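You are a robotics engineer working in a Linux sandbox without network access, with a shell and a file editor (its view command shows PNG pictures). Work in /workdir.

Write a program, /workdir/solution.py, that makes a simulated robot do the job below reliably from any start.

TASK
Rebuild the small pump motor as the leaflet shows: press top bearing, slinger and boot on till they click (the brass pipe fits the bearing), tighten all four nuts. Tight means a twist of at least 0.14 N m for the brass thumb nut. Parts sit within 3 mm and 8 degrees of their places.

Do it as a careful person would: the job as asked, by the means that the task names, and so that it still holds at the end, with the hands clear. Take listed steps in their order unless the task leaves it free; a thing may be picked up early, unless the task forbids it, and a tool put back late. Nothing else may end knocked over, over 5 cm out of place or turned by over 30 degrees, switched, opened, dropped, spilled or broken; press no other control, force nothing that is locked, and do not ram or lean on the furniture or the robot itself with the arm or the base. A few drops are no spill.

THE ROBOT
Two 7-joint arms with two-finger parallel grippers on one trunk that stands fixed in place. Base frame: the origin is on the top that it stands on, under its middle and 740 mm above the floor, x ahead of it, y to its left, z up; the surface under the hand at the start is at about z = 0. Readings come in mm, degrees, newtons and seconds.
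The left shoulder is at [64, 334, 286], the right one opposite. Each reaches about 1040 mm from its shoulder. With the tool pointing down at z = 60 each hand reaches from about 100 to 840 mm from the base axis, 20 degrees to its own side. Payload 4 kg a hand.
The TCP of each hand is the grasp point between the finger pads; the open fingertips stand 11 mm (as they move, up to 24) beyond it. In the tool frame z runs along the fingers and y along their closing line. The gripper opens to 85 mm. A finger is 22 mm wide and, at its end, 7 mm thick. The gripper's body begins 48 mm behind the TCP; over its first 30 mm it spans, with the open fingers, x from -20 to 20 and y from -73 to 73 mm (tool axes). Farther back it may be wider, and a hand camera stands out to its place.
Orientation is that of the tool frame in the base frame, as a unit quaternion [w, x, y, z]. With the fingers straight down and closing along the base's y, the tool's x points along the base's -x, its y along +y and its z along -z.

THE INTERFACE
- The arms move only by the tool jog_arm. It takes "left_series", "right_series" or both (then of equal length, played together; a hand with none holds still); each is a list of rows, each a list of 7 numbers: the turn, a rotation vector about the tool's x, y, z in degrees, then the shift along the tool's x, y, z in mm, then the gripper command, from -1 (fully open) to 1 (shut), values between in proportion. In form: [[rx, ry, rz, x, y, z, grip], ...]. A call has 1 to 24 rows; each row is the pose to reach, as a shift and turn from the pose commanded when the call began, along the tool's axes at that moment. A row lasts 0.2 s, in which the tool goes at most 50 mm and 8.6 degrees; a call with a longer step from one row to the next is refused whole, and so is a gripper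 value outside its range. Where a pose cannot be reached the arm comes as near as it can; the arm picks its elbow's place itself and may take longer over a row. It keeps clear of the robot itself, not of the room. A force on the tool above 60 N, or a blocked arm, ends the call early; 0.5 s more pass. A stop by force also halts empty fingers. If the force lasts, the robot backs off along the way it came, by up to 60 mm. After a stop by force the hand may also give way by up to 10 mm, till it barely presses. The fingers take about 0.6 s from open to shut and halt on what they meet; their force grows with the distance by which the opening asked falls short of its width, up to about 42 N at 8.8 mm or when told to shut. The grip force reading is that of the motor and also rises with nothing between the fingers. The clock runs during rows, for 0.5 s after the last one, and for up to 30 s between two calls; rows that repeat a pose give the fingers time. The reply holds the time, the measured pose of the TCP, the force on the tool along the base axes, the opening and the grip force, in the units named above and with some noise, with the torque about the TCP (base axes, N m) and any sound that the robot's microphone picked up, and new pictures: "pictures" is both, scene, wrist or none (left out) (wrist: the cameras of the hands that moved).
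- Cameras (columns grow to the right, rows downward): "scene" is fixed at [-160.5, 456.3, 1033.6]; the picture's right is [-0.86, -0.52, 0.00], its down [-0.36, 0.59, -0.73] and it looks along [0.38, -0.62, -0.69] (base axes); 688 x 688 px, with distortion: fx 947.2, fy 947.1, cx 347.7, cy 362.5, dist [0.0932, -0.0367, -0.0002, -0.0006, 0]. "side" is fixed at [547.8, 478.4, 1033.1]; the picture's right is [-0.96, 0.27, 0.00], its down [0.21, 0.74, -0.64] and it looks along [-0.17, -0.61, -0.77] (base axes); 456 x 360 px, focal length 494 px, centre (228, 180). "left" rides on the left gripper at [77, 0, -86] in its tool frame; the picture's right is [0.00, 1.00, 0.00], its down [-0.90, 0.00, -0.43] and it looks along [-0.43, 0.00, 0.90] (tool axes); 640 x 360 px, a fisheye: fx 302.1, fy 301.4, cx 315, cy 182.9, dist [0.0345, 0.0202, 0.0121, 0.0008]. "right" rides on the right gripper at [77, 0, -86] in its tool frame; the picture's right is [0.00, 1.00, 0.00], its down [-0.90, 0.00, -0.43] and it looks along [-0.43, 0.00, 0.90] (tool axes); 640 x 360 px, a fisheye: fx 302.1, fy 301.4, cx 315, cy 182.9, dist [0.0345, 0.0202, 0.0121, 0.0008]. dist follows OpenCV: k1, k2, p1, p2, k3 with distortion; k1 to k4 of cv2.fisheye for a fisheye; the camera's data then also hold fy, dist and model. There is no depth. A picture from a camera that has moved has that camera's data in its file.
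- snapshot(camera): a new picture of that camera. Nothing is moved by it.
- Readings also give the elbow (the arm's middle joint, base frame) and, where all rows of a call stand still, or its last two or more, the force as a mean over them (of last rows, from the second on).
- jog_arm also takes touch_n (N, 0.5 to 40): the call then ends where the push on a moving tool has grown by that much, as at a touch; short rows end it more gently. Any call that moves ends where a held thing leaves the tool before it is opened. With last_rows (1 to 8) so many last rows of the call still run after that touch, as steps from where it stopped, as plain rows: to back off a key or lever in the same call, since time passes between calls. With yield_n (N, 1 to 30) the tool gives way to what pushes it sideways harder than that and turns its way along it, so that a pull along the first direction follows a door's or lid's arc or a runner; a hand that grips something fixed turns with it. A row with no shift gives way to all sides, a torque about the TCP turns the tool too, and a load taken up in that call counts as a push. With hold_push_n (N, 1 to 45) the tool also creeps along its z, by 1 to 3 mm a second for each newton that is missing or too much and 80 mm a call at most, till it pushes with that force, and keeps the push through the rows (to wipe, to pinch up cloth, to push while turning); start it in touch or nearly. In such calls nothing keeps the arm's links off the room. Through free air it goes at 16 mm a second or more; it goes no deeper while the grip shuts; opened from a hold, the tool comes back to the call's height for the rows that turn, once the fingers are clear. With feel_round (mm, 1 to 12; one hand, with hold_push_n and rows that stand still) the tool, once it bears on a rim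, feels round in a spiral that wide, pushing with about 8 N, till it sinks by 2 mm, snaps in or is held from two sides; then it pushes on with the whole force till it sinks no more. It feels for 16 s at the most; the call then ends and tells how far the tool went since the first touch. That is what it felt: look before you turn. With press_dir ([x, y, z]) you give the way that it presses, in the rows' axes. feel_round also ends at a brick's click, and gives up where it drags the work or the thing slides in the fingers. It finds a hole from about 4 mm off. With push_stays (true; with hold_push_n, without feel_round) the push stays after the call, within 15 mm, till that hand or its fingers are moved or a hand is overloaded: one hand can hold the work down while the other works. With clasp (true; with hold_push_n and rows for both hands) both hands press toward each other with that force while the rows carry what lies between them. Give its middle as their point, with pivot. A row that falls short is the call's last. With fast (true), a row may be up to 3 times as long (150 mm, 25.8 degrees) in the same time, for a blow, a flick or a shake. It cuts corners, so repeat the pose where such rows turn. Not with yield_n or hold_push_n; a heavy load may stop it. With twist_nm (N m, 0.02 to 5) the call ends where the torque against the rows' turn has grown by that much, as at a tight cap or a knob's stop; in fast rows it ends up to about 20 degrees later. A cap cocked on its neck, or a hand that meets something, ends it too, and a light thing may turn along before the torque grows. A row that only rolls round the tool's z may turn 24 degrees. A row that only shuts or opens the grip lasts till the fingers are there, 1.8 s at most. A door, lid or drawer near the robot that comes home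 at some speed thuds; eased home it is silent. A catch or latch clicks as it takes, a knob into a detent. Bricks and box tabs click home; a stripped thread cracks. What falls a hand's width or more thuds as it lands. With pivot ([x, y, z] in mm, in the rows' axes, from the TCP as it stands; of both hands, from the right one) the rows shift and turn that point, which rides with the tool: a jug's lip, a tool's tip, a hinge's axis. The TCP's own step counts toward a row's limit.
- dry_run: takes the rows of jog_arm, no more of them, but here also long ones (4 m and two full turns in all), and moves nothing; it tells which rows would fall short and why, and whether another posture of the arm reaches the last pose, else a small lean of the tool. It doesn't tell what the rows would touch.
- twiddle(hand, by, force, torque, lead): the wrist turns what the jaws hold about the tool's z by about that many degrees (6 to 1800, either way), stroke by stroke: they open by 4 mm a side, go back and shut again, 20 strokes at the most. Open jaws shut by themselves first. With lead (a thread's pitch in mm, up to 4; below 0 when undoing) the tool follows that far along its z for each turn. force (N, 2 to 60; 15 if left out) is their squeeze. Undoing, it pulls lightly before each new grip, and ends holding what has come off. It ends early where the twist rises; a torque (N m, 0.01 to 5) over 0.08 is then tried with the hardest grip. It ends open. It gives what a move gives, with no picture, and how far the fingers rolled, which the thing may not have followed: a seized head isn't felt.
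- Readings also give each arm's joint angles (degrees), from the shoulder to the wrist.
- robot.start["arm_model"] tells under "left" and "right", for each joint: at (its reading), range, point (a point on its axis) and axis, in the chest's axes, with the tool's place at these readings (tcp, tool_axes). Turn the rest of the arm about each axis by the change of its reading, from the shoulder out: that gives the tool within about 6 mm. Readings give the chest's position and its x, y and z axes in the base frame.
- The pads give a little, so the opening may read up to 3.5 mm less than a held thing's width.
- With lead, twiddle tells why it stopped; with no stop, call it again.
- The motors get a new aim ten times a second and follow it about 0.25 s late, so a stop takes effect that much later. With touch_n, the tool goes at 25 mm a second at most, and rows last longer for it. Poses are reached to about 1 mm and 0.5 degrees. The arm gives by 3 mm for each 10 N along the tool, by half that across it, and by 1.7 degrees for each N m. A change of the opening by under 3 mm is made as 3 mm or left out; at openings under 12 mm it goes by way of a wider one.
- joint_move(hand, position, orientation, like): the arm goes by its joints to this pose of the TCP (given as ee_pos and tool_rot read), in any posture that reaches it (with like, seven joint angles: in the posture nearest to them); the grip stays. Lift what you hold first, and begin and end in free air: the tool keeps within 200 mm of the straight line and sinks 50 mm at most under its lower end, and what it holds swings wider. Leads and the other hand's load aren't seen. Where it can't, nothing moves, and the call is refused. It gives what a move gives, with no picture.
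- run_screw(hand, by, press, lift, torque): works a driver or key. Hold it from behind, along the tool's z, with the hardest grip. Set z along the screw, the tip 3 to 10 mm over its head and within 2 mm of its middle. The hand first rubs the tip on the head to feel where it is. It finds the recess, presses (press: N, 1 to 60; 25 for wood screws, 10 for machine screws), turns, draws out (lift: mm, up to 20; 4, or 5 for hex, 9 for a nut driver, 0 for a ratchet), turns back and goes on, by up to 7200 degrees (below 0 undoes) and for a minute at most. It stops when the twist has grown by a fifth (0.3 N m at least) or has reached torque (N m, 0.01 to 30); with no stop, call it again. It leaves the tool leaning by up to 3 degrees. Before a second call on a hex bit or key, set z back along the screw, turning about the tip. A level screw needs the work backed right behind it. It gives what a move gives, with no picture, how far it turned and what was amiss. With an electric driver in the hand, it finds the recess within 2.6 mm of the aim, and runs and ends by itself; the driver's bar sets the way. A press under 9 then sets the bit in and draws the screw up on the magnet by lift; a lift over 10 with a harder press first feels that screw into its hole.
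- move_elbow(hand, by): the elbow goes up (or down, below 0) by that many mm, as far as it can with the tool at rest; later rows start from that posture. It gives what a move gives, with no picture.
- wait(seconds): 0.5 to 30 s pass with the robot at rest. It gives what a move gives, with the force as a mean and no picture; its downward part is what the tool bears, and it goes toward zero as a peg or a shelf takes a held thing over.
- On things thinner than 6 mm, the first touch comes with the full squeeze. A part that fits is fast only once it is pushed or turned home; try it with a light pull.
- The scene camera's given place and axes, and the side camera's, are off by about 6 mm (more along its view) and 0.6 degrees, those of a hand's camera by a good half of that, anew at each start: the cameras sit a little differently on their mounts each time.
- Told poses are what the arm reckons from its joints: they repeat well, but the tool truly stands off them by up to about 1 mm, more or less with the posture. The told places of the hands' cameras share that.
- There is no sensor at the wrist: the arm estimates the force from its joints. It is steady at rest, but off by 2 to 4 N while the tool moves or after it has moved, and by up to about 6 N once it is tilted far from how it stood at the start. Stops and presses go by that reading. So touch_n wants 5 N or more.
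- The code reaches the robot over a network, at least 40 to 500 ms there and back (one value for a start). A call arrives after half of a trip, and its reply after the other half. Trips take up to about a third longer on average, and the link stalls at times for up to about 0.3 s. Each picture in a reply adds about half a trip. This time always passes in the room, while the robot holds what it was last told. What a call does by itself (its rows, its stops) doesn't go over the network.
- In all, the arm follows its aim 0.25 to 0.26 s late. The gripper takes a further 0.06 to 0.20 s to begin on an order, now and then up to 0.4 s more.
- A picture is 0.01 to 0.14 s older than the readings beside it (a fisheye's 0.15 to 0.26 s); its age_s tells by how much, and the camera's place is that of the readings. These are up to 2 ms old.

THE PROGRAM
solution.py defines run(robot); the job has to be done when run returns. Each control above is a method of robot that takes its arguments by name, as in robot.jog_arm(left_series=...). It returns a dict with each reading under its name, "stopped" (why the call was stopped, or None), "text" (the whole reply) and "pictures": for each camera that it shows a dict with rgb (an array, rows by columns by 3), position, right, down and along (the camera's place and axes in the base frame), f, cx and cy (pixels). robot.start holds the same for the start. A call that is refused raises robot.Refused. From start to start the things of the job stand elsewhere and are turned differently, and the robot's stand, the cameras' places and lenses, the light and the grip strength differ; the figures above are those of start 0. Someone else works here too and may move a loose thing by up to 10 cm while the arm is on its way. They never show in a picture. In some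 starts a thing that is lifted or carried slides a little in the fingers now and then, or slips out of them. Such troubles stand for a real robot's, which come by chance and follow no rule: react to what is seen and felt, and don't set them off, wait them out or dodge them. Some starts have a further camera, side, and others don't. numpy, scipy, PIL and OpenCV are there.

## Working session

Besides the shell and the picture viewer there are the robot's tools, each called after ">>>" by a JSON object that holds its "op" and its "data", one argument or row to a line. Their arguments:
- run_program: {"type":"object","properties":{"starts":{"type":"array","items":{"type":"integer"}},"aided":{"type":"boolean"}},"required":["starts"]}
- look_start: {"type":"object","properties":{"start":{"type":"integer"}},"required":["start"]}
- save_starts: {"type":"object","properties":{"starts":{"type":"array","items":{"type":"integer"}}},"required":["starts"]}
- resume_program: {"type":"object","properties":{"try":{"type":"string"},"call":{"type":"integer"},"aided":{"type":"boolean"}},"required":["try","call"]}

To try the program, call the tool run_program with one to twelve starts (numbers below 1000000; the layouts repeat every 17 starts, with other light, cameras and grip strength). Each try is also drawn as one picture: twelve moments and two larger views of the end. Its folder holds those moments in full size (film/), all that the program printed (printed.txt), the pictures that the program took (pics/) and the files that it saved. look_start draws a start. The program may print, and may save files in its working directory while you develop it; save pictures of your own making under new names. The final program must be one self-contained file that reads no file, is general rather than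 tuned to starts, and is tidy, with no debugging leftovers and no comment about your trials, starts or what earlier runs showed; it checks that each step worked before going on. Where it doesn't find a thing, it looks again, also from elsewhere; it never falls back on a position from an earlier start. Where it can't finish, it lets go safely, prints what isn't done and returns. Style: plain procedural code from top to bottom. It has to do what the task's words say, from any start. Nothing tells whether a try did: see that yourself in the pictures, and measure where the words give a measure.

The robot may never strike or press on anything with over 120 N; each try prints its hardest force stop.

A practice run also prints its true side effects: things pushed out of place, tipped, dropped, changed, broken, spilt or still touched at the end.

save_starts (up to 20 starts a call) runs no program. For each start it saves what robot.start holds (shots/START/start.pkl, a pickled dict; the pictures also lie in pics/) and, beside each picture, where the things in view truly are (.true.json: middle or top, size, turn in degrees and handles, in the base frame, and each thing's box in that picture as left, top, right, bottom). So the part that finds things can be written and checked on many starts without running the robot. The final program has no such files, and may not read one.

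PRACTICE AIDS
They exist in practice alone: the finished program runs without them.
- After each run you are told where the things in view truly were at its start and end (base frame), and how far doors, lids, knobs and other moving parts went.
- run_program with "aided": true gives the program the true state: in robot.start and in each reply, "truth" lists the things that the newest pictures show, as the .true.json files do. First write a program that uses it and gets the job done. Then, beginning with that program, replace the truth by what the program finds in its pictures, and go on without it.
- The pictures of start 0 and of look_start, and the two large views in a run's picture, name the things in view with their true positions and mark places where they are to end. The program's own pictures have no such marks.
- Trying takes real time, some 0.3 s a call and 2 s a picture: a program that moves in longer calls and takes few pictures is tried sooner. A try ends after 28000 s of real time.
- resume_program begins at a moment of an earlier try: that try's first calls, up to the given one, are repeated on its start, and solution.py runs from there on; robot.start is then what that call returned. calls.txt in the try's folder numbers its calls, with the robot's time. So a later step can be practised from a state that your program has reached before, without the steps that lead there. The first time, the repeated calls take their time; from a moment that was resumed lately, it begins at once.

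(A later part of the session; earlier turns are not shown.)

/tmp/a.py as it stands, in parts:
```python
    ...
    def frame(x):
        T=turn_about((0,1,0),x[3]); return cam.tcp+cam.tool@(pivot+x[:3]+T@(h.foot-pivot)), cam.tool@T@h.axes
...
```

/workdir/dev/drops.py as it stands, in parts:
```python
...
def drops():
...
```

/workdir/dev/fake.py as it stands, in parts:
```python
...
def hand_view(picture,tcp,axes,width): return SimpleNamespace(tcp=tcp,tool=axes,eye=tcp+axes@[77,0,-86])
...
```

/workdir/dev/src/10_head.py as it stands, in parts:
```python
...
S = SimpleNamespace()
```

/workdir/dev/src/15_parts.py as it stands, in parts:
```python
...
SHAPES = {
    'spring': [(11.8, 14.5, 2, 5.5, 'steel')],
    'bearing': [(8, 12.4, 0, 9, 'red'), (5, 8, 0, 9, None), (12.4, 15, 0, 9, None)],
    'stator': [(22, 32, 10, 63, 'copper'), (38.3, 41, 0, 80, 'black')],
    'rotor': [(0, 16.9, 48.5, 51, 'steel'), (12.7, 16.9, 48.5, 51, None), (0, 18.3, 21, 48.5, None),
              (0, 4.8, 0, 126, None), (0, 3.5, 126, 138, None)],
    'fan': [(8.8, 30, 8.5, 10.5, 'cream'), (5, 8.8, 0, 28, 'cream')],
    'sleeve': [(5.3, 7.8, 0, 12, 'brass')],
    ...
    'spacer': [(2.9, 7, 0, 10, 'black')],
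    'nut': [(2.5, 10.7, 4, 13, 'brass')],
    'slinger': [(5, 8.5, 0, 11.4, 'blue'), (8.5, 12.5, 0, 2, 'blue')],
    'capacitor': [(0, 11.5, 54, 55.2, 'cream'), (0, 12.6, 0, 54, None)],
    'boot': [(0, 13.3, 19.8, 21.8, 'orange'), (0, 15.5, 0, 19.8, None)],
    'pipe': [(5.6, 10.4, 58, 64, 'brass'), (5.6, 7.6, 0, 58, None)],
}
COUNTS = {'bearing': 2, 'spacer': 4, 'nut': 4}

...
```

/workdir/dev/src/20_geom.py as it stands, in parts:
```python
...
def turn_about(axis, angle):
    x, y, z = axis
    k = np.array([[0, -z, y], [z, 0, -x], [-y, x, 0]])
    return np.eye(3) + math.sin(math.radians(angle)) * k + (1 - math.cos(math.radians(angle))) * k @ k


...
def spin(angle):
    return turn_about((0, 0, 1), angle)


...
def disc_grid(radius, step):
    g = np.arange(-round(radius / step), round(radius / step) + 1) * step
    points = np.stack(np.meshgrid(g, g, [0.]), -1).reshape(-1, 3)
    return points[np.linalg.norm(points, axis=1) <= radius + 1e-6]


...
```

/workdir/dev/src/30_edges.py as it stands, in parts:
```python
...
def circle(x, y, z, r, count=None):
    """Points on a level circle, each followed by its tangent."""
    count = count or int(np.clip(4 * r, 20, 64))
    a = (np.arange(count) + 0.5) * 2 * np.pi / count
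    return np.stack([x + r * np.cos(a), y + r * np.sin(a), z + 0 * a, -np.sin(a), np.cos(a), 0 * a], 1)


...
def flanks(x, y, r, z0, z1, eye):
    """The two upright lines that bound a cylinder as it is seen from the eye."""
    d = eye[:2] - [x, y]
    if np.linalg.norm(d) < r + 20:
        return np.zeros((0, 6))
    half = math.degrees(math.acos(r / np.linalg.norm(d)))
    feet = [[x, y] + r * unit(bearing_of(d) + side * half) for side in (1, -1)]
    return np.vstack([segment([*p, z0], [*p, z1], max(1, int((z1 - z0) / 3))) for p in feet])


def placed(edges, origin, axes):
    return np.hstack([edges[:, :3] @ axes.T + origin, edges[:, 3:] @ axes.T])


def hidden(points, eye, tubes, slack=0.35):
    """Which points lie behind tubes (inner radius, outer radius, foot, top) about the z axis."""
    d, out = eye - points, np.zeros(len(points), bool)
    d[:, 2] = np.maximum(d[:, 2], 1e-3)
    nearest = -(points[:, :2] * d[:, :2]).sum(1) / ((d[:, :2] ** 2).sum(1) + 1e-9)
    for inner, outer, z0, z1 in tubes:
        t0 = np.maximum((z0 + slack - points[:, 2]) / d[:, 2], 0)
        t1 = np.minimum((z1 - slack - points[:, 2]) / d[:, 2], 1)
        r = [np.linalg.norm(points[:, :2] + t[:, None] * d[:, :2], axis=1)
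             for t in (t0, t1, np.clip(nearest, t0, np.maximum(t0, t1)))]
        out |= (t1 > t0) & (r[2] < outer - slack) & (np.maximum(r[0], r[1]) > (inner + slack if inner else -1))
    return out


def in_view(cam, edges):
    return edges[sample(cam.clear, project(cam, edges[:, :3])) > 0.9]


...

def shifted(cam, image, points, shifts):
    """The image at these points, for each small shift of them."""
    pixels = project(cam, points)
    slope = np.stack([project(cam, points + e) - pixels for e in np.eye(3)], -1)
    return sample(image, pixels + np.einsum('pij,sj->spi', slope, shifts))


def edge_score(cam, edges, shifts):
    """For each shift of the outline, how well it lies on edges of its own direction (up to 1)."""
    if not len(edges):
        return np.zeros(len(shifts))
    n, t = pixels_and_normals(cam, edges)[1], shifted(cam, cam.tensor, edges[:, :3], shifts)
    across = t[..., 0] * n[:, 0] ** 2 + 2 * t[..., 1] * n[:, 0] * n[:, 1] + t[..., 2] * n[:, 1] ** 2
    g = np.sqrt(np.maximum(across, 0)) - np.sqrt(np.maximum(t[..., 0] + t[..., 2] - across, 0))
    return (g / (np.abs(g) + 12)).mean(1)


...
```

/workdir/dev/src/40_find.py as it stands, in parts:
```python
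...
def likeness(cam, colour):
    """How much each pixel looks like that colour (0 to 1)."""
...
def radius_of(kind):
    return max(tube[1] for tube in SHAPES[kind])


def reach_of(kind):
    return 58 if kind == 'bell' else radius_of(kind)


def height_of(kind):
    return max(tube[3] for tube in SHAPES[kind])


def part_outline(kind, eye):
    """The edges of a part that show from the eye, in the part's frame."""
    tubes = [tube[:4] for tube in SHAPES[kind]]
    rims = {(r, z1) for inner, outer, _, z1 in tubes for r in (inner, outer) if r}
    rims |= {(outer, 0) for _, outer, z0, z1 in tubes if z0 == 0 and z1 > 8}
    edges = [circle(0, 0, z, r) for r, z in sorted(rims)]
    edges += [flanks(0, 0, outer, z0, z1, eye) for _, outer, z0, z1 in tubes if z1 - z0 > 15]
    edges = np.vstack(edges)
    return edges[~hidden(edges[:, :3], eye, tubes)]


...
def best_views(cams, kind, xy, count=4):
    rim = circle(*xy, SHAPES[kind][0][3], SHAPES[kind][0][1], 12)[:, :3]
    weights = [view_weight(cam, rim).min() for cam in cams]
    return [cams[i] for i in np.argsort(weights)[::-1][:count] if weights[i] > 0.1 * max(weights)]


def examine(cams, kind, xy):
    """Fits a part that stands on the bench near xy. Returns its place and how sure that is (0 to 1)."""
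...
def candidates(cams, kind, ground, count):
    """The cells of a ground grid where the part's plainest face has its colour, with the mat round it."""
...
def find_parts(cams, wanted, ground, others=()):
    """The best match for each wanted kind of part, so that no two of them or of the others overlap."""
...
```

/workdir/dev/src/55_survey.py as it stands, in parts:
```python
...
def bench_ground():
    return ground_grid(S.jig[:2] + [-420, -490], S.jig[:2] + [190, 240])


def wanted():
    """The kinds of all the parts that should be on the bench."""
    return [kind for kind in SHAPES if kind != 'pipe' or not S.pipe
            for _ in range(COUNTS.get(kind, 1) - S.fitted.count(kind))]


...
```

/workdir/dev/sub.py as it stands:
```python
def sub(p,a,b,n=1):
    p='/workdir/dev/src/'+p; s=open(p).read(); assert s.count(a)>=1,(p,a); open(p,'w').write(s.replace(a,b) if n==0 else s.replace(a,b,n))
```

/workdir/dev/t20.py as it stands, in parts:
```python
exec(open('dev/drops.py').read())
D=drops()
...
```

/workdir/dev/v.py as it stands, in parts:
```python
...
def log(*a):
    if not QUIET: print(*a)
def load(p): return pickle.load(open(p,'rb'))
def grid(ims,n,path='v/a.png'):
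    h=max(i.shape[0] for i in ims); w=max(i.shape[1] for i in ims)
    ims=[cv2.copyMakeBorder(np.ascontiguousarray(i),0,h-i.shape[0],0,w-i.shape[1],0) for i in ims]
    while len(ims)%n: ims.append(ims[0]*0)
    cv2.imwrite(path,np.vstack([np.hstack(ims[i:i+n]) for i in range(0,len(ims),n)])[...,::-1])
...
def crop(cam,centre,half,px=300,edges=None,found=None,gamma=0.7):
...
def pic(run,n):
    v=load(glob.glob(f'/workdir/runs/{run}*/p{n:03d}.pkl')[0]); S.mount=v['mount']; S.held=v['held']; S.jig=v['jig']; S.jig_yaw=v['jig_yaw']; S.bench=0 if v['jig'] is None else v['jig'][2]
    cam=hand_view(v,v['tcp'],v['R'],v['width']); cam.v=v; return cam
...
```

View /workdir/v/a.png

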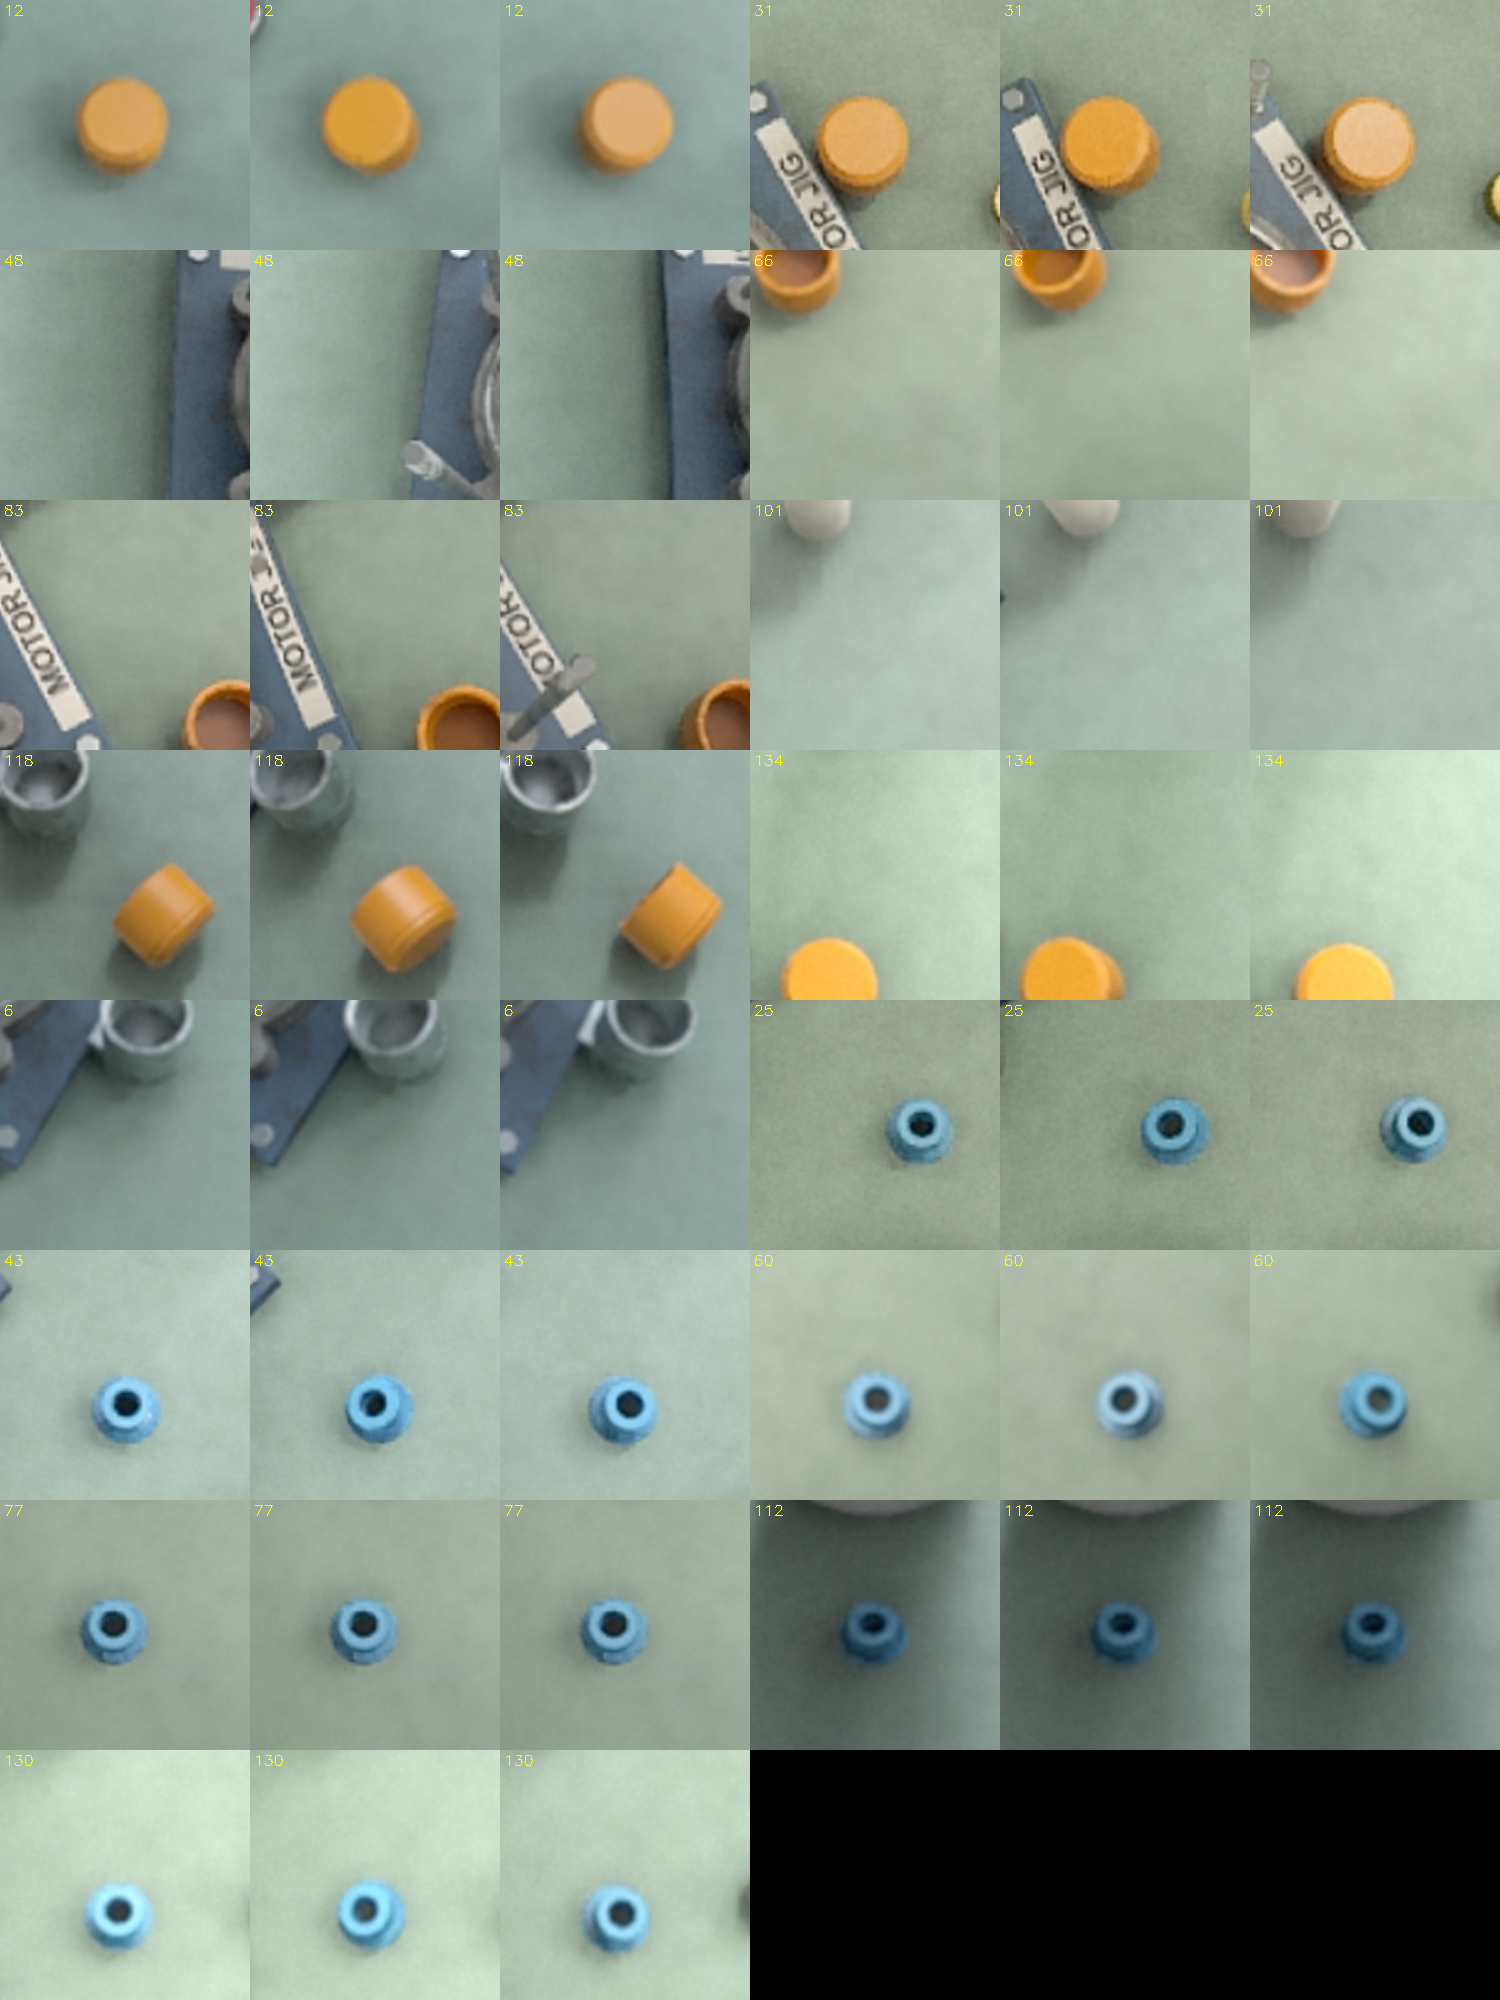

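```bash
cd /workdir; cp -r dev/src dev/src_v1; cat > dev/e7.py <<'E'
exec(open('/workdir/dev/sub.py').read())
sub('15_parts.py',"""    'rotor': [(0, 16.9, 48.5, 51, 'steel'), (12.7, 16.9, 48.5, 51, None), (0, 18.3, 21, 48.5, None),
              (0, 4.8, 0, 126, None), (0, 3.5, 126, 138, None)],
    'fan': [(8.8, 30, 8.5, 10.5, 'cream'), (5, 8.8, 0, 28, 'cream')],""",
"""    'rotor': [(0, 16.9, 48.5, 51, 'steel'), (12.7, 16.9, 48.5, 51, None), (0, 18.3, 21, 48.5, None),
              (0, 4.8, 0, 126, None), (0, 3.5, 126, 138, None)],
    'fan': [(8.8, 30, 8.5, 10.5, 'cream'), (5, 8.8, 0, 28, 'cream'), (8.8, 13, 0, 3, None)],""")
sub('15_parts.py',"[(2.5, 10.7, 4, 13, 'brass')]","[(2.5, 10.7, 4, 13, 'brass'), (2.5, 6, 0, 4, None)]")
sub('15_parts.py',"(0, 15.5, 0, 19.8, None)]","(12.8, 15.5, 0, 19.8, None)]")
sub('15_parts.py',"COUNTS =","TERMINALS = (0, 5, 57, 62, 'brass')\nCOUNTS =")
sub('30_edges.py',"""    d[:, 2] = np.maximum(d[:, 2], 1e-3)
""","""    d[d[:, 2] == 0, 2] = 1e-3
""")
sub('30_edges.py',"""        t0 = np.maximum((z0 + slack - points[:, 2]) / d[:, 2], 0)
        t1 = np.minimum((z1 - slack - points[:, 2]) / d[:, 2], 1)
        r = [np.linalg.norm(points[:, :2] + t[:, None] * d[:, :2], axis=1)
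             for t in (t0, t1, np.clip(nearest, t0, np.maximum(t0, t1)))]
""","""        t0, t1 = np.sort([(z - points[:, 2]) / d[:, 2] for z in (z0 + slack, z1 - slack)], 0).clip(0, 1)
        r = [np.hypot(*(points[:, :2] + t[:, None] * d[:, :2]).T) for t in (t0, t1, np.clip(nearest, t0, t1))]
""")
sub('40_find.py',"""    tubes = [tube[:4] for tube in SHAPES[kind]]
    rims = {(r, z1) for inner, outer, _, z1 in tubes for r in (inner, outer) if r}
    rims |= {(outer, 0) for _, outer, z0, z1 in tubes if z0 == 0 and z1 > 8}
    edges = [circle(0, 0, z, r) for r, z in sorted(rims)]
    edges += [flanks(0, 0, outer, z0, z1, eye) for _, outer, z0, z1 in tubes if z1 - z0 > 15]
""","""    tubes, height = [tube[:4] for tube in SHAPES[kind]], height_of(kind)
    near, far = (3, 2) if eye[2] > height / 2 else (2, 3)
    side_on = np.hypot(*eye[:2]) > 1.2 * abs(eye[2] - height / 2)
    rims = {(r, tube[near]) for tube in tubes for r in tube[:2] if r}
    rims |= {(tube[1], tube[far]) for tube in tubes if side_on or tube[far] in (0, height) and tube[3] - tube[2] > 8}
    edges = [circle(0, 0, z, r) for r, z in sorted(rims)]
    edges += [flanks(0, 0, outer, z0, z1, eye) for _, outer, z0, z1 in tubes if z1 - z0 > (3 if side_on else 15)]
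""")
sub('30_edges.py',"max(1, int((z1 - z0) / 3))","max(3, int((z1 - z0) / 3))")
E
python3 dev/e7.py; cat dev/sub.py; cat > dev/src/42_fallen.py <<'E'

# ---------------------------------------------------------------- finding parts that have fallen

def lying(kind, xy, tilt, yaw):
    """A part that rests on the bench with its middle over xy and its top tilted toward the yaw."""
    axes = spin(yaw) @ turn_about((0, 1, 0), tilt)
    low = (rim_points(kind) @ axes[2]).min()
    foot = np.array([*(xy - axes[:2, 2] * height_of(kind) / 2), S.bench - low])
    return SimpleNamespace(kind=kind, xy=np.array(xy), tilt=tilt, yaw=yaw, foot=foot, axes=axes, tight=False)


@functools.lru_cache(None)
def rim_points(kind):
    """Points on the outer rims of a part, in its own frame."""
    rims = [circle(0, 0, z, outer, 24) for _, outer, *ends, _ in SHAPES[kind] for z in ends]
    return np.vstack(rims + [circle(0, 0, 12, reach_of(kind), 24)] * (kind == 'bell'))[:, :3]


@functools.lru_cache(None)
def skin(tube, grown=0):
    """Points all over a tube that has grown by that much."""
    inner, outer, z0, z1 = np.array(tube[:4]) + [0, grown, -grown, grown]
    rings = [(inner + share * (outer - inner), z) for share in (0.3, 0.7) for z in (z0, z1)]
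    rings += [(outer, z) for z in np.linspace(z0, z1, 4 + int((z1 - z0) / 8))[1:-1]]
    return np.vstack([circle(0, 0, z, r, 16)[:, :3] for r, z in rings])


def shape_score(cam, part, shifts):
    """For each shift, how well a part in any pose has its colours, with the mat all round it."""
    tubes, eye, scores, weights = [tube[:4] for tube in SHAPES[part.kind]], (cam.eye - part.foot) @ part.axes, [], []

    def score(points, like):
        points = in_view(cam, points @ part.axes.T + part.foot)
        return shifted(cam, like, points, shifts).sum(1) / (len(points) + 1), len(points) ** 0.5

    for tube in SHAPES[part.kind] + [TERMINALS] * (part.kind == 'capacitor'):
        like = likeness(cam, tube[4] or SHAPES[part.kind][0][4])
        scores.append(score(skin(tube)[~hidden(skin(tube), eye, tubes)], like))
    halo = np.vstack([skin(tube, 2.5) for tube in tubes])
    halo = halo[~hidden(2 * halo - eye, eye, [(0, *tube[1:]) for tube in tubes], -1.2)]
    colours = sum(s * weight for s, weight in scores) / (sum(weight for _, weight in scores) + 1e-6)
    return colours * (0.3 + 0.7 * score(halo, likeness(cam, 'mat'))[0])


def outline_of(cam, part):
    """The edges of a part that the camera sees, in the base frame."""
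    return in_view(cam, placed(part_outline(part.kind, (cam.eye - part.foot) @ part.axes), part.foot, part.axes))


def match(cams, part, shifts, trust=1):
    """The part at the best of the shifts, with how sure that is; the trust is that in its edges."""
    scores = np.mean([shape_score(cam, part, shifts) for cam in cams], 0)
    if trust:
        scores *= np.mean([edge_score(cam, outline_of(cam, part), shifts) for cam in cams], 0)
    part = lying(part.kind, part.xy + shifts[scores.argmax(), :2], part.tilt, part.yaw)
    part.sure = float(scores.max())
    return part


def make_out(cams, kind, xy):
    """The pose, among all in which a part can rest on the bench near xy, that suits the pictures best."""
    size = np.hypot(radius_of(kind), height_of(kind) / 2)
    step = 15 if size < 50 else 10
    poses = [(tilt, yaw) for tilt in (0, 30, 60, 90, 120, 150, 180) for yaw in range(0, 360 if 0 < tilt < 180 else 1, step)]
    rough = [match(cams, lying(kind, xy, *pose), disc_grid(size * 0.7, size / 10), 0) for pose in poses]
    options = []
    for tilt in (0, 30, 60, 90, 120, 150, 180):
        for part in sorted([p for p in rough if p.tilt == tilt], key=lambda p: -p.sure)[:6 if tilt == 90 else 2]:
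            best = match(cams, part, disc_grid(2 + size / 10, 0.7))
            for by in (step / 2, step / 4, step / 8) if 0 < tilt < 180 else ():
                turns = [(0, by), (0, -by)] + [(2 * by, 0), (-2 * by, 0)] * (tilt != 90)
                near = [match(cams, lying(kind, best.xy, best.tilt + a, best.yaw + b), disc_grid(2, 0.5)) for a, b in turns]
                best = max(near + [best], key=lambda p: p.sure)
            best.sure *= 1 if tilt % 90 == 0 else 0.85
            options.append(best)
    options.sort(key=lambda p: -p.sure)
    S.options = options  #DBG
    return options[0]
E
cat > dev/t21.py <<'E'
exec(open('dev/drops.py').read())
D=drops()
XY={66:(-0,0)}
ims=[]
for a in sys.argv[1:]:
    d=D[int(a)]; t=d['truth']; cams=[pic(d['run'],n) for n in d['pics']]
    xy=np.array(t['centre'][:2]) if t else d['xy']
    t0=time.time(); p=make_out(cams,d['kind'],xy+[2,-2])
    other=[o for o in S.options if o.axes[:,2]@p.axes[:,2]<0.8][:2]
    print(a,d['kind'],t and t['tilt'],'->',p.tilt,p.yaw,p.xy-xy,round(p.sure,2),[(o.tilt,o.yaw,round(o.sure,2)) for o in other],'%.1fs'%(time.time()-t0),flush=True)
    for cam in (cams*2)[:2]:
        im=crop(cam,p.foot+p.axes[:,2]*height_of(p.kind)/2,max(20,height_of(p.kind)*.6,radius_of(p.kind)*1.3),250,outline_of(cam,p)).copy(); cv2.putText(im,a,(3,15),0,.5,(255,255,0)); ims.append(im)
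grid(ims,6)
E
python3 dev/t21.py 8 97 116 132 9 45 44 59 127 61 131 113 69 104 102 106 36 140 89 35 51 70 118 12
```

```text
def sub(p,a,b,n=1):
    p='/workdir/dev/src/'+p; s=open(p).read(); assert s.count(a)>=1,(p,a); open(p,'w').write(s.replace(a,b) if n==0 else s.replace(a,b,n))
8 nut 90 -> 90 341.25 [-1.76 -0.25] 0.31 [(180, 0, 0.23), (33.75, 112.5, 0.22)] 0.9s
97 nut 90 -> 90 155.625 [ 0.05 -1.45] 0.36 [(52.5, 0, 0.23), (48.75, 333.75, 0.21)] 0.9s
116 nut 90 -> 37.5 144.375 [ 5.65 -1.3 ] 0.2 [(157.5, 316.875, 0.2), (180, 0, 0.19)] 0.9s
132 nut 90 -> 90 322.5 [ 1.25 -0.75] 0.29 [(180, 0, 0.21), (52.5, 345, 0.21)] 0.9s
9 nut 180 -> 180 0 [-0.5 -0.2] 0.48 [(0, 0, 0.44), (11.25, 131.25, 0.39)] 0.9s
45 nut 180 -> 180 0 [0.75 1.2 ] 0.48 [(0, 0, 0.48), (3.75, 180, 0.42)] 0.9s
44 nut 0 -> 0 0 [ 0.2 -0.2] 0.51 [(180, 0, 0.37), (41.25, 330, 0.35)] 0.9s
59 spacer 90 -> 180 0 [0.44 0.26] 0.38 [(0, 0, 0.38), (15.0, 35.625, 0.36)] 0.6s
127 spacer 90 -> 0 0 [ 1.14 -0.44] 0.35 [(180, 0, 0.35), (172.5, 195, 0.31)] 0.6s
61 sleeve 90 -> 180 0 [-0.67 -1.02] 0.32 [(0, 0, 0.32), (90, 20.625, 0.29)] 0.6s
131 sleeve 90 -> 180 0 [ 1.02 -0.03] 0.31 [(0, 0, 0.31), (11.25, 60, 0.27)] 0.6s
113 sleeve 90 -> 0 0 [ 0.03 -0.03] 0.16 [(180, 0, 0.16), (90, 138.75, 0.15)] 0.6s
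69 capacitor 90 -> 90 223.125 [1.63 2.83] 0.24 [(67.5, 43.125, 0.11), (90, 43.125, 0.09)] 1.2s
104 capacitor 90 -> 90 99.375 [-0.17 -3.63] 0.22 [(101.25, 273.75, 0.15), (78.75, 281.25, 0.11)] 1.2s
102 fan 180 -> 11.25 333.75 [-1.19 -0.31] 0.21 [(142.5, 322.5, 0.1), (142.5, 337.5, 0.1)] 1.4s
106 stator 90 -> 90 61.25 [ 32.37 -17.98] 0.07 [(150, 341.25, 0.07), (90, 257.5, 0.06)] 1.3s
36 rotor 90 -> 90 166.25 [-25.25  46.09] 0.05 [(30, 61.25, 0.05), (27.5, 65.0, 0.04)] 3.4s
140 rotor 90 -> 90 1.25 [ 1.3 -1.8] 0.19 [(30, 343.75, 0.05), (50.0, 307.5, 0.05)] 3.4s
89 rotor 90 -> 90 81.25 [ 0.46 -0.4 ] 0.2 [(130.0, 93.75, 0.08), (30, 45.0, 0.08)] 2.3s
35 pipe None -> 90 225 [-16.22  -0.6 ] 0.23 [(90, 48.75, 0.12), (90, 48.75, 0.12)] 1.1s
51 pipe None -> 90 114.375 [-9.66 14.62] 0.26 [(90, 290.625, 0.15), (90, 290.625, 0.15)] 1.1s
70 pipe None -> 150 103.125 [  4.66 -11.69] 0.14 [(150, 225, 0.12), (135.0, 238.125, 0.11)] 1.1s
118 boot None -> 3.75 150 [ 5.9  19.26] 0.22 [(176.25, 120, 0.21), (146.25, 240, 0.21)] 1.0s
12 boot None -> 180 0 [1.3  0.39] 0.42 [(0, 0, 0.42), (7.5, 240, 0.39)] 1.0s
```

View /workdir/v/a.png

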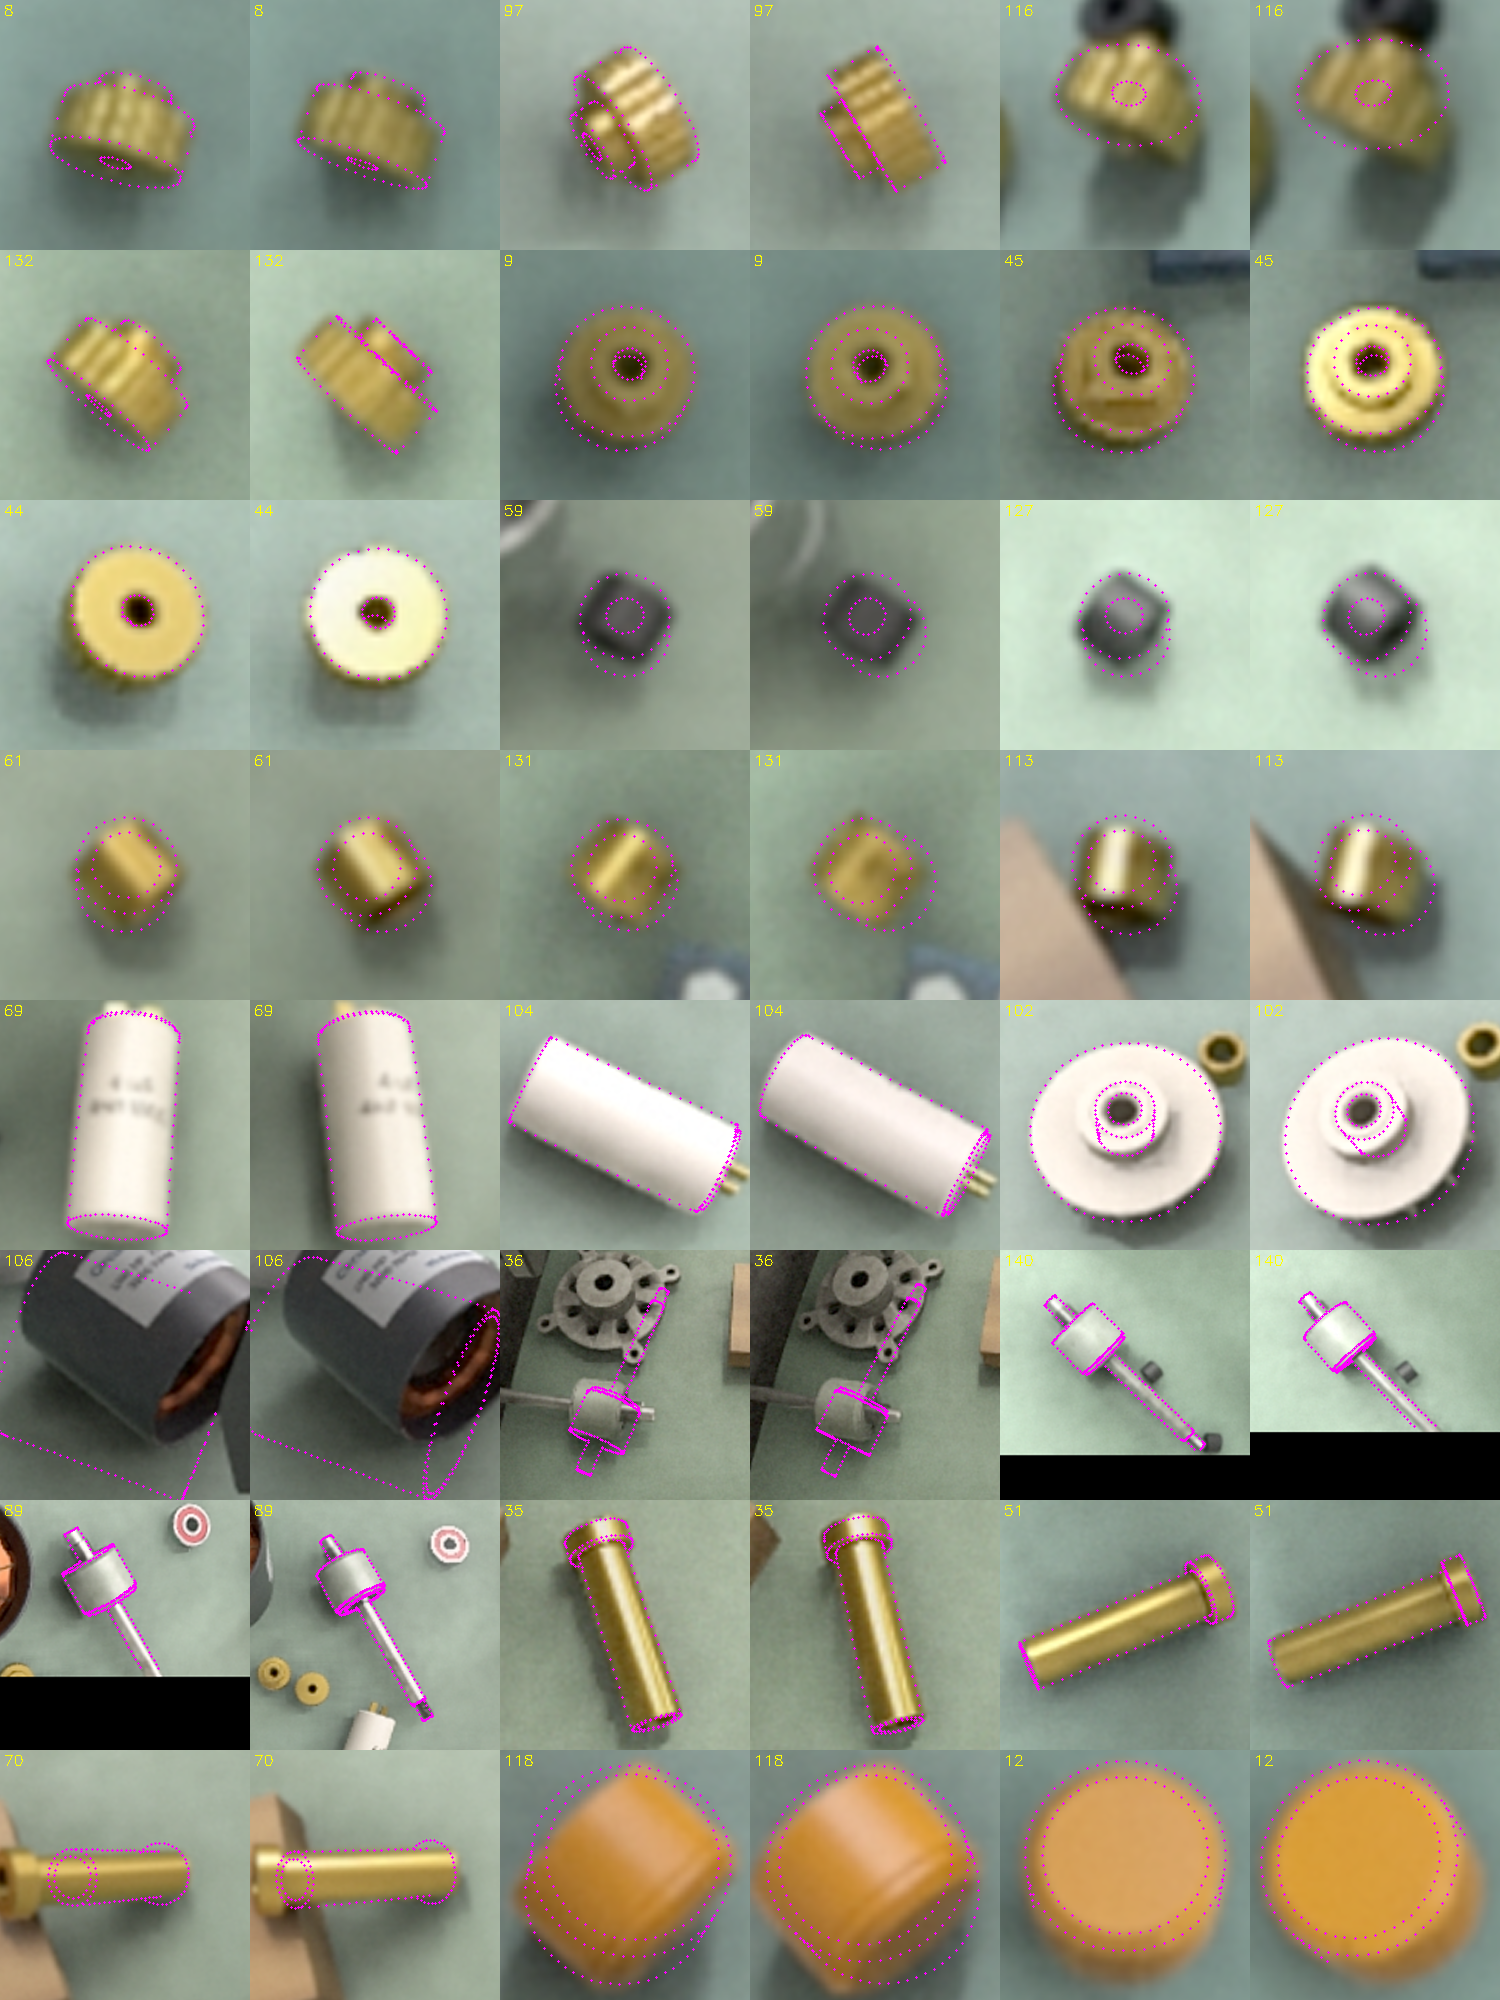

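```bash
cd /workdir; cat > dev/e8.py <<'E'
exec(open('/workdir/dev/sub.py').read())
sub('30_edges.py',"max(3, int((z1 - z0) / 3))","int((z1 - z0) / 1.6) + 1")
sub('30_edges.py',"""    return (g / (np.abs(g) + 12)).mean(1)
""","""    return np.average(g / (np.abs(g) + 12), 1, lengths(cam, edges))
""")
sub('30_edges.py',"""def shifted(""",'''def lengths(cam, edges):
    """How much of each piece of an outline is left as the camera sees it slantwise."""
    rays = edges[:, :3] - cam.eye
    return np.linalg.norm(np.cross(rays, edges[:, 3:]), axis=1) / np.linalg.norm(rays, axis=1) + 1e-6


def shifted(''')
s=open('/workdir/dev/src/42_fallen.py').read()
s=s[:s.index('def match(')]+'''def match(cams, part, shifts, doubt=0.):
    """The part at the best of the shifts, with how sure that is, and how much of the pictures it explains."""
    outlines = [outline_of(cam, part) for cam in cams]
    edges = np.mean([edge_score(cam, outline, shifts) for cam, outline in zip(cams, outlines)], 0)
    scores = (edges + doubt) * np.mean([shape_score(cam, part, shifts) for cam in cams], 0)
    part = lying(part.kind, part.xy + shifts[scores.argmax(), :2], part.tilt, part.yaw)
    part.sure = float(scores.max())
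    part.merit = part.sure * sum(lengths(cam, outline).sum() for cam, outline in zip(cams, outlines)) ** POWER
    return part


def make_out(cams, kind, xy):
    """The pose, among all in which a part can rest on the bench near xy, that suits the pictures best."""
    size = np.hypot(radius_of(kind), height_of(kind) / 2)
    step, options = (12 if size < 25 else 8 if size < 50 else 5), []
    for tilt in range(0, 181, 30):
        rough = [match(cams, lying(kind, xy, tilt, yaw), disc_grid(size * 0.7, size / 16), size / 300)
                 for yaw in range(0, 360 if tilt % 180 else 1, step)]
        for part in sorted(rough, key=lambda p: -p.merit)[:6 if tilt == 90 else 2]:
            best = match(cams, part, disc_grid(1 + size / 12, 0.5))
            for by in (step / 2, step / 2, step / 4, step / 8) if tilt % 180 else ():
                turns = [(0, by), (0, -by)] + [(1.2 * by, 0), (-1.2 * by, 0)] * (tilt != 90)
                near = [match(cams, lying(kind, best.xy, best.tilt + a, best.yaw + b), disc_grid(2, 0.5)) for a, b in turns]
                best = max(near + [best], key=lambda p: p.merit)
            best.merit *= 0.85 if tilt % 90 else 1
            options.append(best)
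    options.sort(key=lambda p: -p.merit)
    S.options = options  #DBG
    return options[0]
POWER=0.4
'''
open('/workdir/dev/src/42_fallen.py','w').write(s)
E
python3 dev/e8.py; sed -i 's/\[(o.tilt,o.yaw,round(o.sure,2)) for o in other\]/[(round(o.tilt),round(o.yaw),round(float(o.merit\/p.merit),2)) for o in other]/' dev/t21.py; python3 dev/t21.py 8 97 116 132 9 45 44 59 127 61 131 113 69 104 102 106 36 140 89 35 51 70 118 12
```

```text
8 nut 90 -> 90 340.5 [-1.91 -0.44] 0.36 [(180, 0, 0.73), (154, 270, 0.73)] 2.1s
97 nut 90 -> 90 153.0 [ 0.44 -1.22] 0.4 [(90, 332, 0.63), (90, 332, 0.63)] 2.1s
116 nut 90 -> 90 0.0 [ 1.22 -0.22] 0.27 [(161, 318, 0.82), (180, 0, 0.82)] 2.1s
132 nut 90 -> 90 322.5 [ 1.22 -0.94] 0.33 [(180, 0, 0.72), (150, 254, 0.71)] 2.0s
9 nut 180 -> 180 0 [-0.63 -0.15] 0.48 [(0, 0, 0.72), (10, 132, 0.62)] 2.1s
45 nut 180 -> 180 0 [0.44 1.13] 0.49 [(0, 0, 0.78), (30, 189, 0.59)] 2.1s
44 nut 0 -> 0 0 [-0.06  0.06] 0.51 [(180, 0, 0.94), (164, 140, 0.92)] 2.0s
59 spacer 90 -> 90 4.5 [ 0.42 -0.39] 0.44 [(90, 184, 1.0), (90, 184, 1.0)] 1.5s
127 spacer 90 -> 90 37.5 [ 0.92 -0.92] 0.46 [(90, 218, 1.0), (90, 218, 1.0)] 1.4s
61 sleeve 90 -> 90 22.5 [ 0.04 -0.77] 0.35 [(90, 202, 1.0), (90, 202, 1.0)] 1.5s
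131 sleeve 90 -> 180 0 [ 0.77 -0.15] 0.31 [(0, 0, 1.0), (90, 336, 0.96)] 1.5s
113 sleeve 90 -> 90 139.5 [ 0.77 -0.27] 0.18 [(90, 320, 1.0), (90, 320, 0.99)] 1.5s
69 capacitor 90 -> 90 223.0 [2.   3.19] 0.28 [(90, 43, 0.81), (90, 43, 0.81)] 3.9s
104 capacitor 90 -> 90 98.0 [-0.19 -3.9 ] 0.29 [(90, 278, 0.86), (90, 278, 0.85)] 3.9s
102 fan 180 -> 180 0 [-0.07 -1.5 ] 0.3 [(18, 335, 0.66), (18, 320, 0.64)] 4.4s
106 stator 90 -> 90 35 [-2.08  0.58] 0.3 [(90, 216, 0.97), (90, 216, 0.97)] 5.6s
36 rotor 90 -> 90 270 [-0.46  0.  ] 0.15 [(33, 71, 0.29), (30, 66, 0.26)] 12.2s
140 rotor 90 -> 90 361.25 [ 1.  -1.5] 0.22 [(90, 182, 0.33), (28, 342, 0.24)] 11.5s
89 rotor 90 -> 90 81.875 [ 0.5 -0.5] 0.26 [(30, 52, 0.26), (30, 52, 0.26)] 8.3s
35 pipe None -> 90 225.0 [-16.32  -1.  ] 0.28 [(90, 48, 0.61), (90, 48, 0.6)] 4.3s
51 pipe None -> 90 114.0 [-9.62 14.82] 0.34 [(90, 294, 0.63), (90, 294, 0.63)] 4.3s
70 pipe None -> 57.6 264.0 [ -0.1  -19.93] 0.27 [(122, 81, 0.75), (124, 82, 0.75)] 4.2s
118 boot None -> 24.600000000000005 72 [ 6.37 17.53] 0.25 [(150, 240, 0.95), (150, 240, 0.95)] 2.9s
12 boot None -> 0 0 [ 0.82 -0.13] 0.42 [(180, 0, 0.91), (155, 249, 0.75)] 2.9s
```

```bash
cd /workdir; cat > dev/t22.py <<'E'
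# upright finder on all saved first surveys
exec(open('dev/v.py').read())
import re,os,copy
from multiprocessing import Pool
QUIET=True
def first_survey(d):
    st=load(d+'/state_0.pkl'); n=len(re.findall(r'picture \d+',open(d+'/log.txt').read().split('=== step 0')[0]))
    cams=[]
    for i in range(1,n+1):
        v=load(f'{d}/p{i:03d}.pkl'); S.mount=st['mount']; cams.append(hand_view(v,v['tcp'],v['R'],v['width']))
    vars(S).update(st); return cams,st
def one(d):
    cams,st=first_survey(d); ref=st['loose']; S.fitted=[]; S.pipe=None; S.clutter=None
    t0=time.time(); got=find_parts(cams,wanted(),bench_ground())
    bad=[(p.kind,p.xy.round().tolist(),round(p.sure,2)) for p in got if not any(q.kind==p.kind and np.linalg.norm(q.xy-p.xy)<4 for q in ref)]
    rest=find_parts(cams,list(SHAPES),bench_ground(),got)
    return d,len(got),bad,{k:min([p.sure for p in got if p.kind==k] or [0]) for k in SHAPES},{k:max([p.sure for p in rest if p.kind==k] or [0]) for k in SHAPES}
if __name__=='__main__':
    cv2.setNumThreads(1)
    ds=[d for d in sorted(glob.glob('runs/02[456]_start*')) if os.path.exists(d+'/state_0.pkl')]
    R=Pool(2).map(one,ds)
    for d,n,bad,a,b in R:
        if n<19 or bad: print(d,n,bad)
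    for k in SHAPES: print('%10s true'%k,np.sort([r[3][k] for r in R])[[0,1,2,len(R)//2]],'false',np.sort([r[4][k] for r in R])[[-1,-2,-3,len(R)//2]],'min ratio %.2f'%min(r[3][k]/max(r[4][k],.16) for r in R))
E
export OMP_NUM_THREADS=1; time python3 dev/t22.py
```

```text
    spring true [0.25 0.27 0.3  0.48] false [0.24 0.2  0.2  0.18] min ratio 1.32
   bearing true [0.21 0.24 0.29 0.48] false [0.34 0.33 0.31 0.26] min ratio 1.05
    stator true [0.26 0.3  0.3  0.36] false [0 0 0 0] min ratio 1.62
     rotor true [0.27 0.27 0.28 0.33] false [0 0 0 0] min ratio 1.68
       fan true [0.26 0.28 0.35 0.43] false [0 0 0 0] min ratio 1.65
    sleeve true [0.25 0.36 0.37 0.48] false [0 0 0 0] min ratio 1.57
      bell true [0.27 0.3  0.31 0.34] false [0 0 0 0] min ratio 1.66
    spacer true [0.29 0.3  0.38 0.5 ] false [0 0 0 0] min ratio 1.80
       nut true [0.25 0.26 0.27 0.45] false [0 0 0 0] min ratio 1.55
   slinger true [0.21 0.29 0.3  0.44] false [0 0 0 0] min ratio 1.34
 capacitor true [0.24 0.27 0.31 0.41] false [0 0 0 0] min ratio 1.51
      boot true [0.18 0.36 0.37 0.51] false [0 0 0 0] min ratio 1.13
      pipe true [0.51 0.52 0.52 0.56] false [0.32 0.   0.   0.  ] min ratio 1.82
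real	2m41.398s
user	4m57.533s
sys	0m6.457s
```

```bash
cd /workdir; cat > dev/t23.py <<'E'
exec(open('dev/t22.py').read().split("def one")[0])
def one(d):
    cams,st=first_survey(d); ref=st['loose']; out=[]
    for kind in KINDS:
      ms=[(*examine(cams,kind,xy),S.why) for xy in candidates(cams,kind,bench_ground(),22)]
      for xy,sure,why in ms:
        true=any(q.kind==kind and np.linalg.norm(q.xy-xy)<4 for q in ref)
        if not true and (np.abs(xy-S.jig[:2]).max()<62 or any(np.linalg.norm(q.xy-xy)<reach_of(q.kind)+radius_of(kind)-6 for q in ref)): continue
        if sure>0.15:
            im=crop(best_views(cams,kind,xy)[0],[*xy,6],25,150).copy(); cv2.putText(im,'%s %.2f'%(d[7:].replace('start',''),sure),(2,12),0,.45,(255,255,0)); cv2.putText(im,str(why),(2,145),0,.45,(255,255,0))
            out.append((kind,true,sure,im))
    return out
KINDS=sys.argv[1:]
if __name__=='__main__':
    cv2.setNumThreads(1)
    ds=[d for d in sorted(glob.glob('runs/02[456]_start*')) if os.path.exists(d+'/state_0.pkl')]
    R=sum(Pool(2).map(one,ds),[]); ims=[]
    for k in KINDS:
        ims+=[r[3] for r in sorted([r for r in R if r[0]==k and r[1]],key=lambda r:r[2])[:8]]
        ims+=([r[3] for r in sorted([r for r in R if r[0]==k and not r[1]],key=lambda r:-r[2])]+[ims[0]*0]*8)[:8]
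    grid(ims,8)
E
OMP_NUM_THREADS=1 python3 dev/t23.py bearing spring boot slinger
```

```text
(no output)
```

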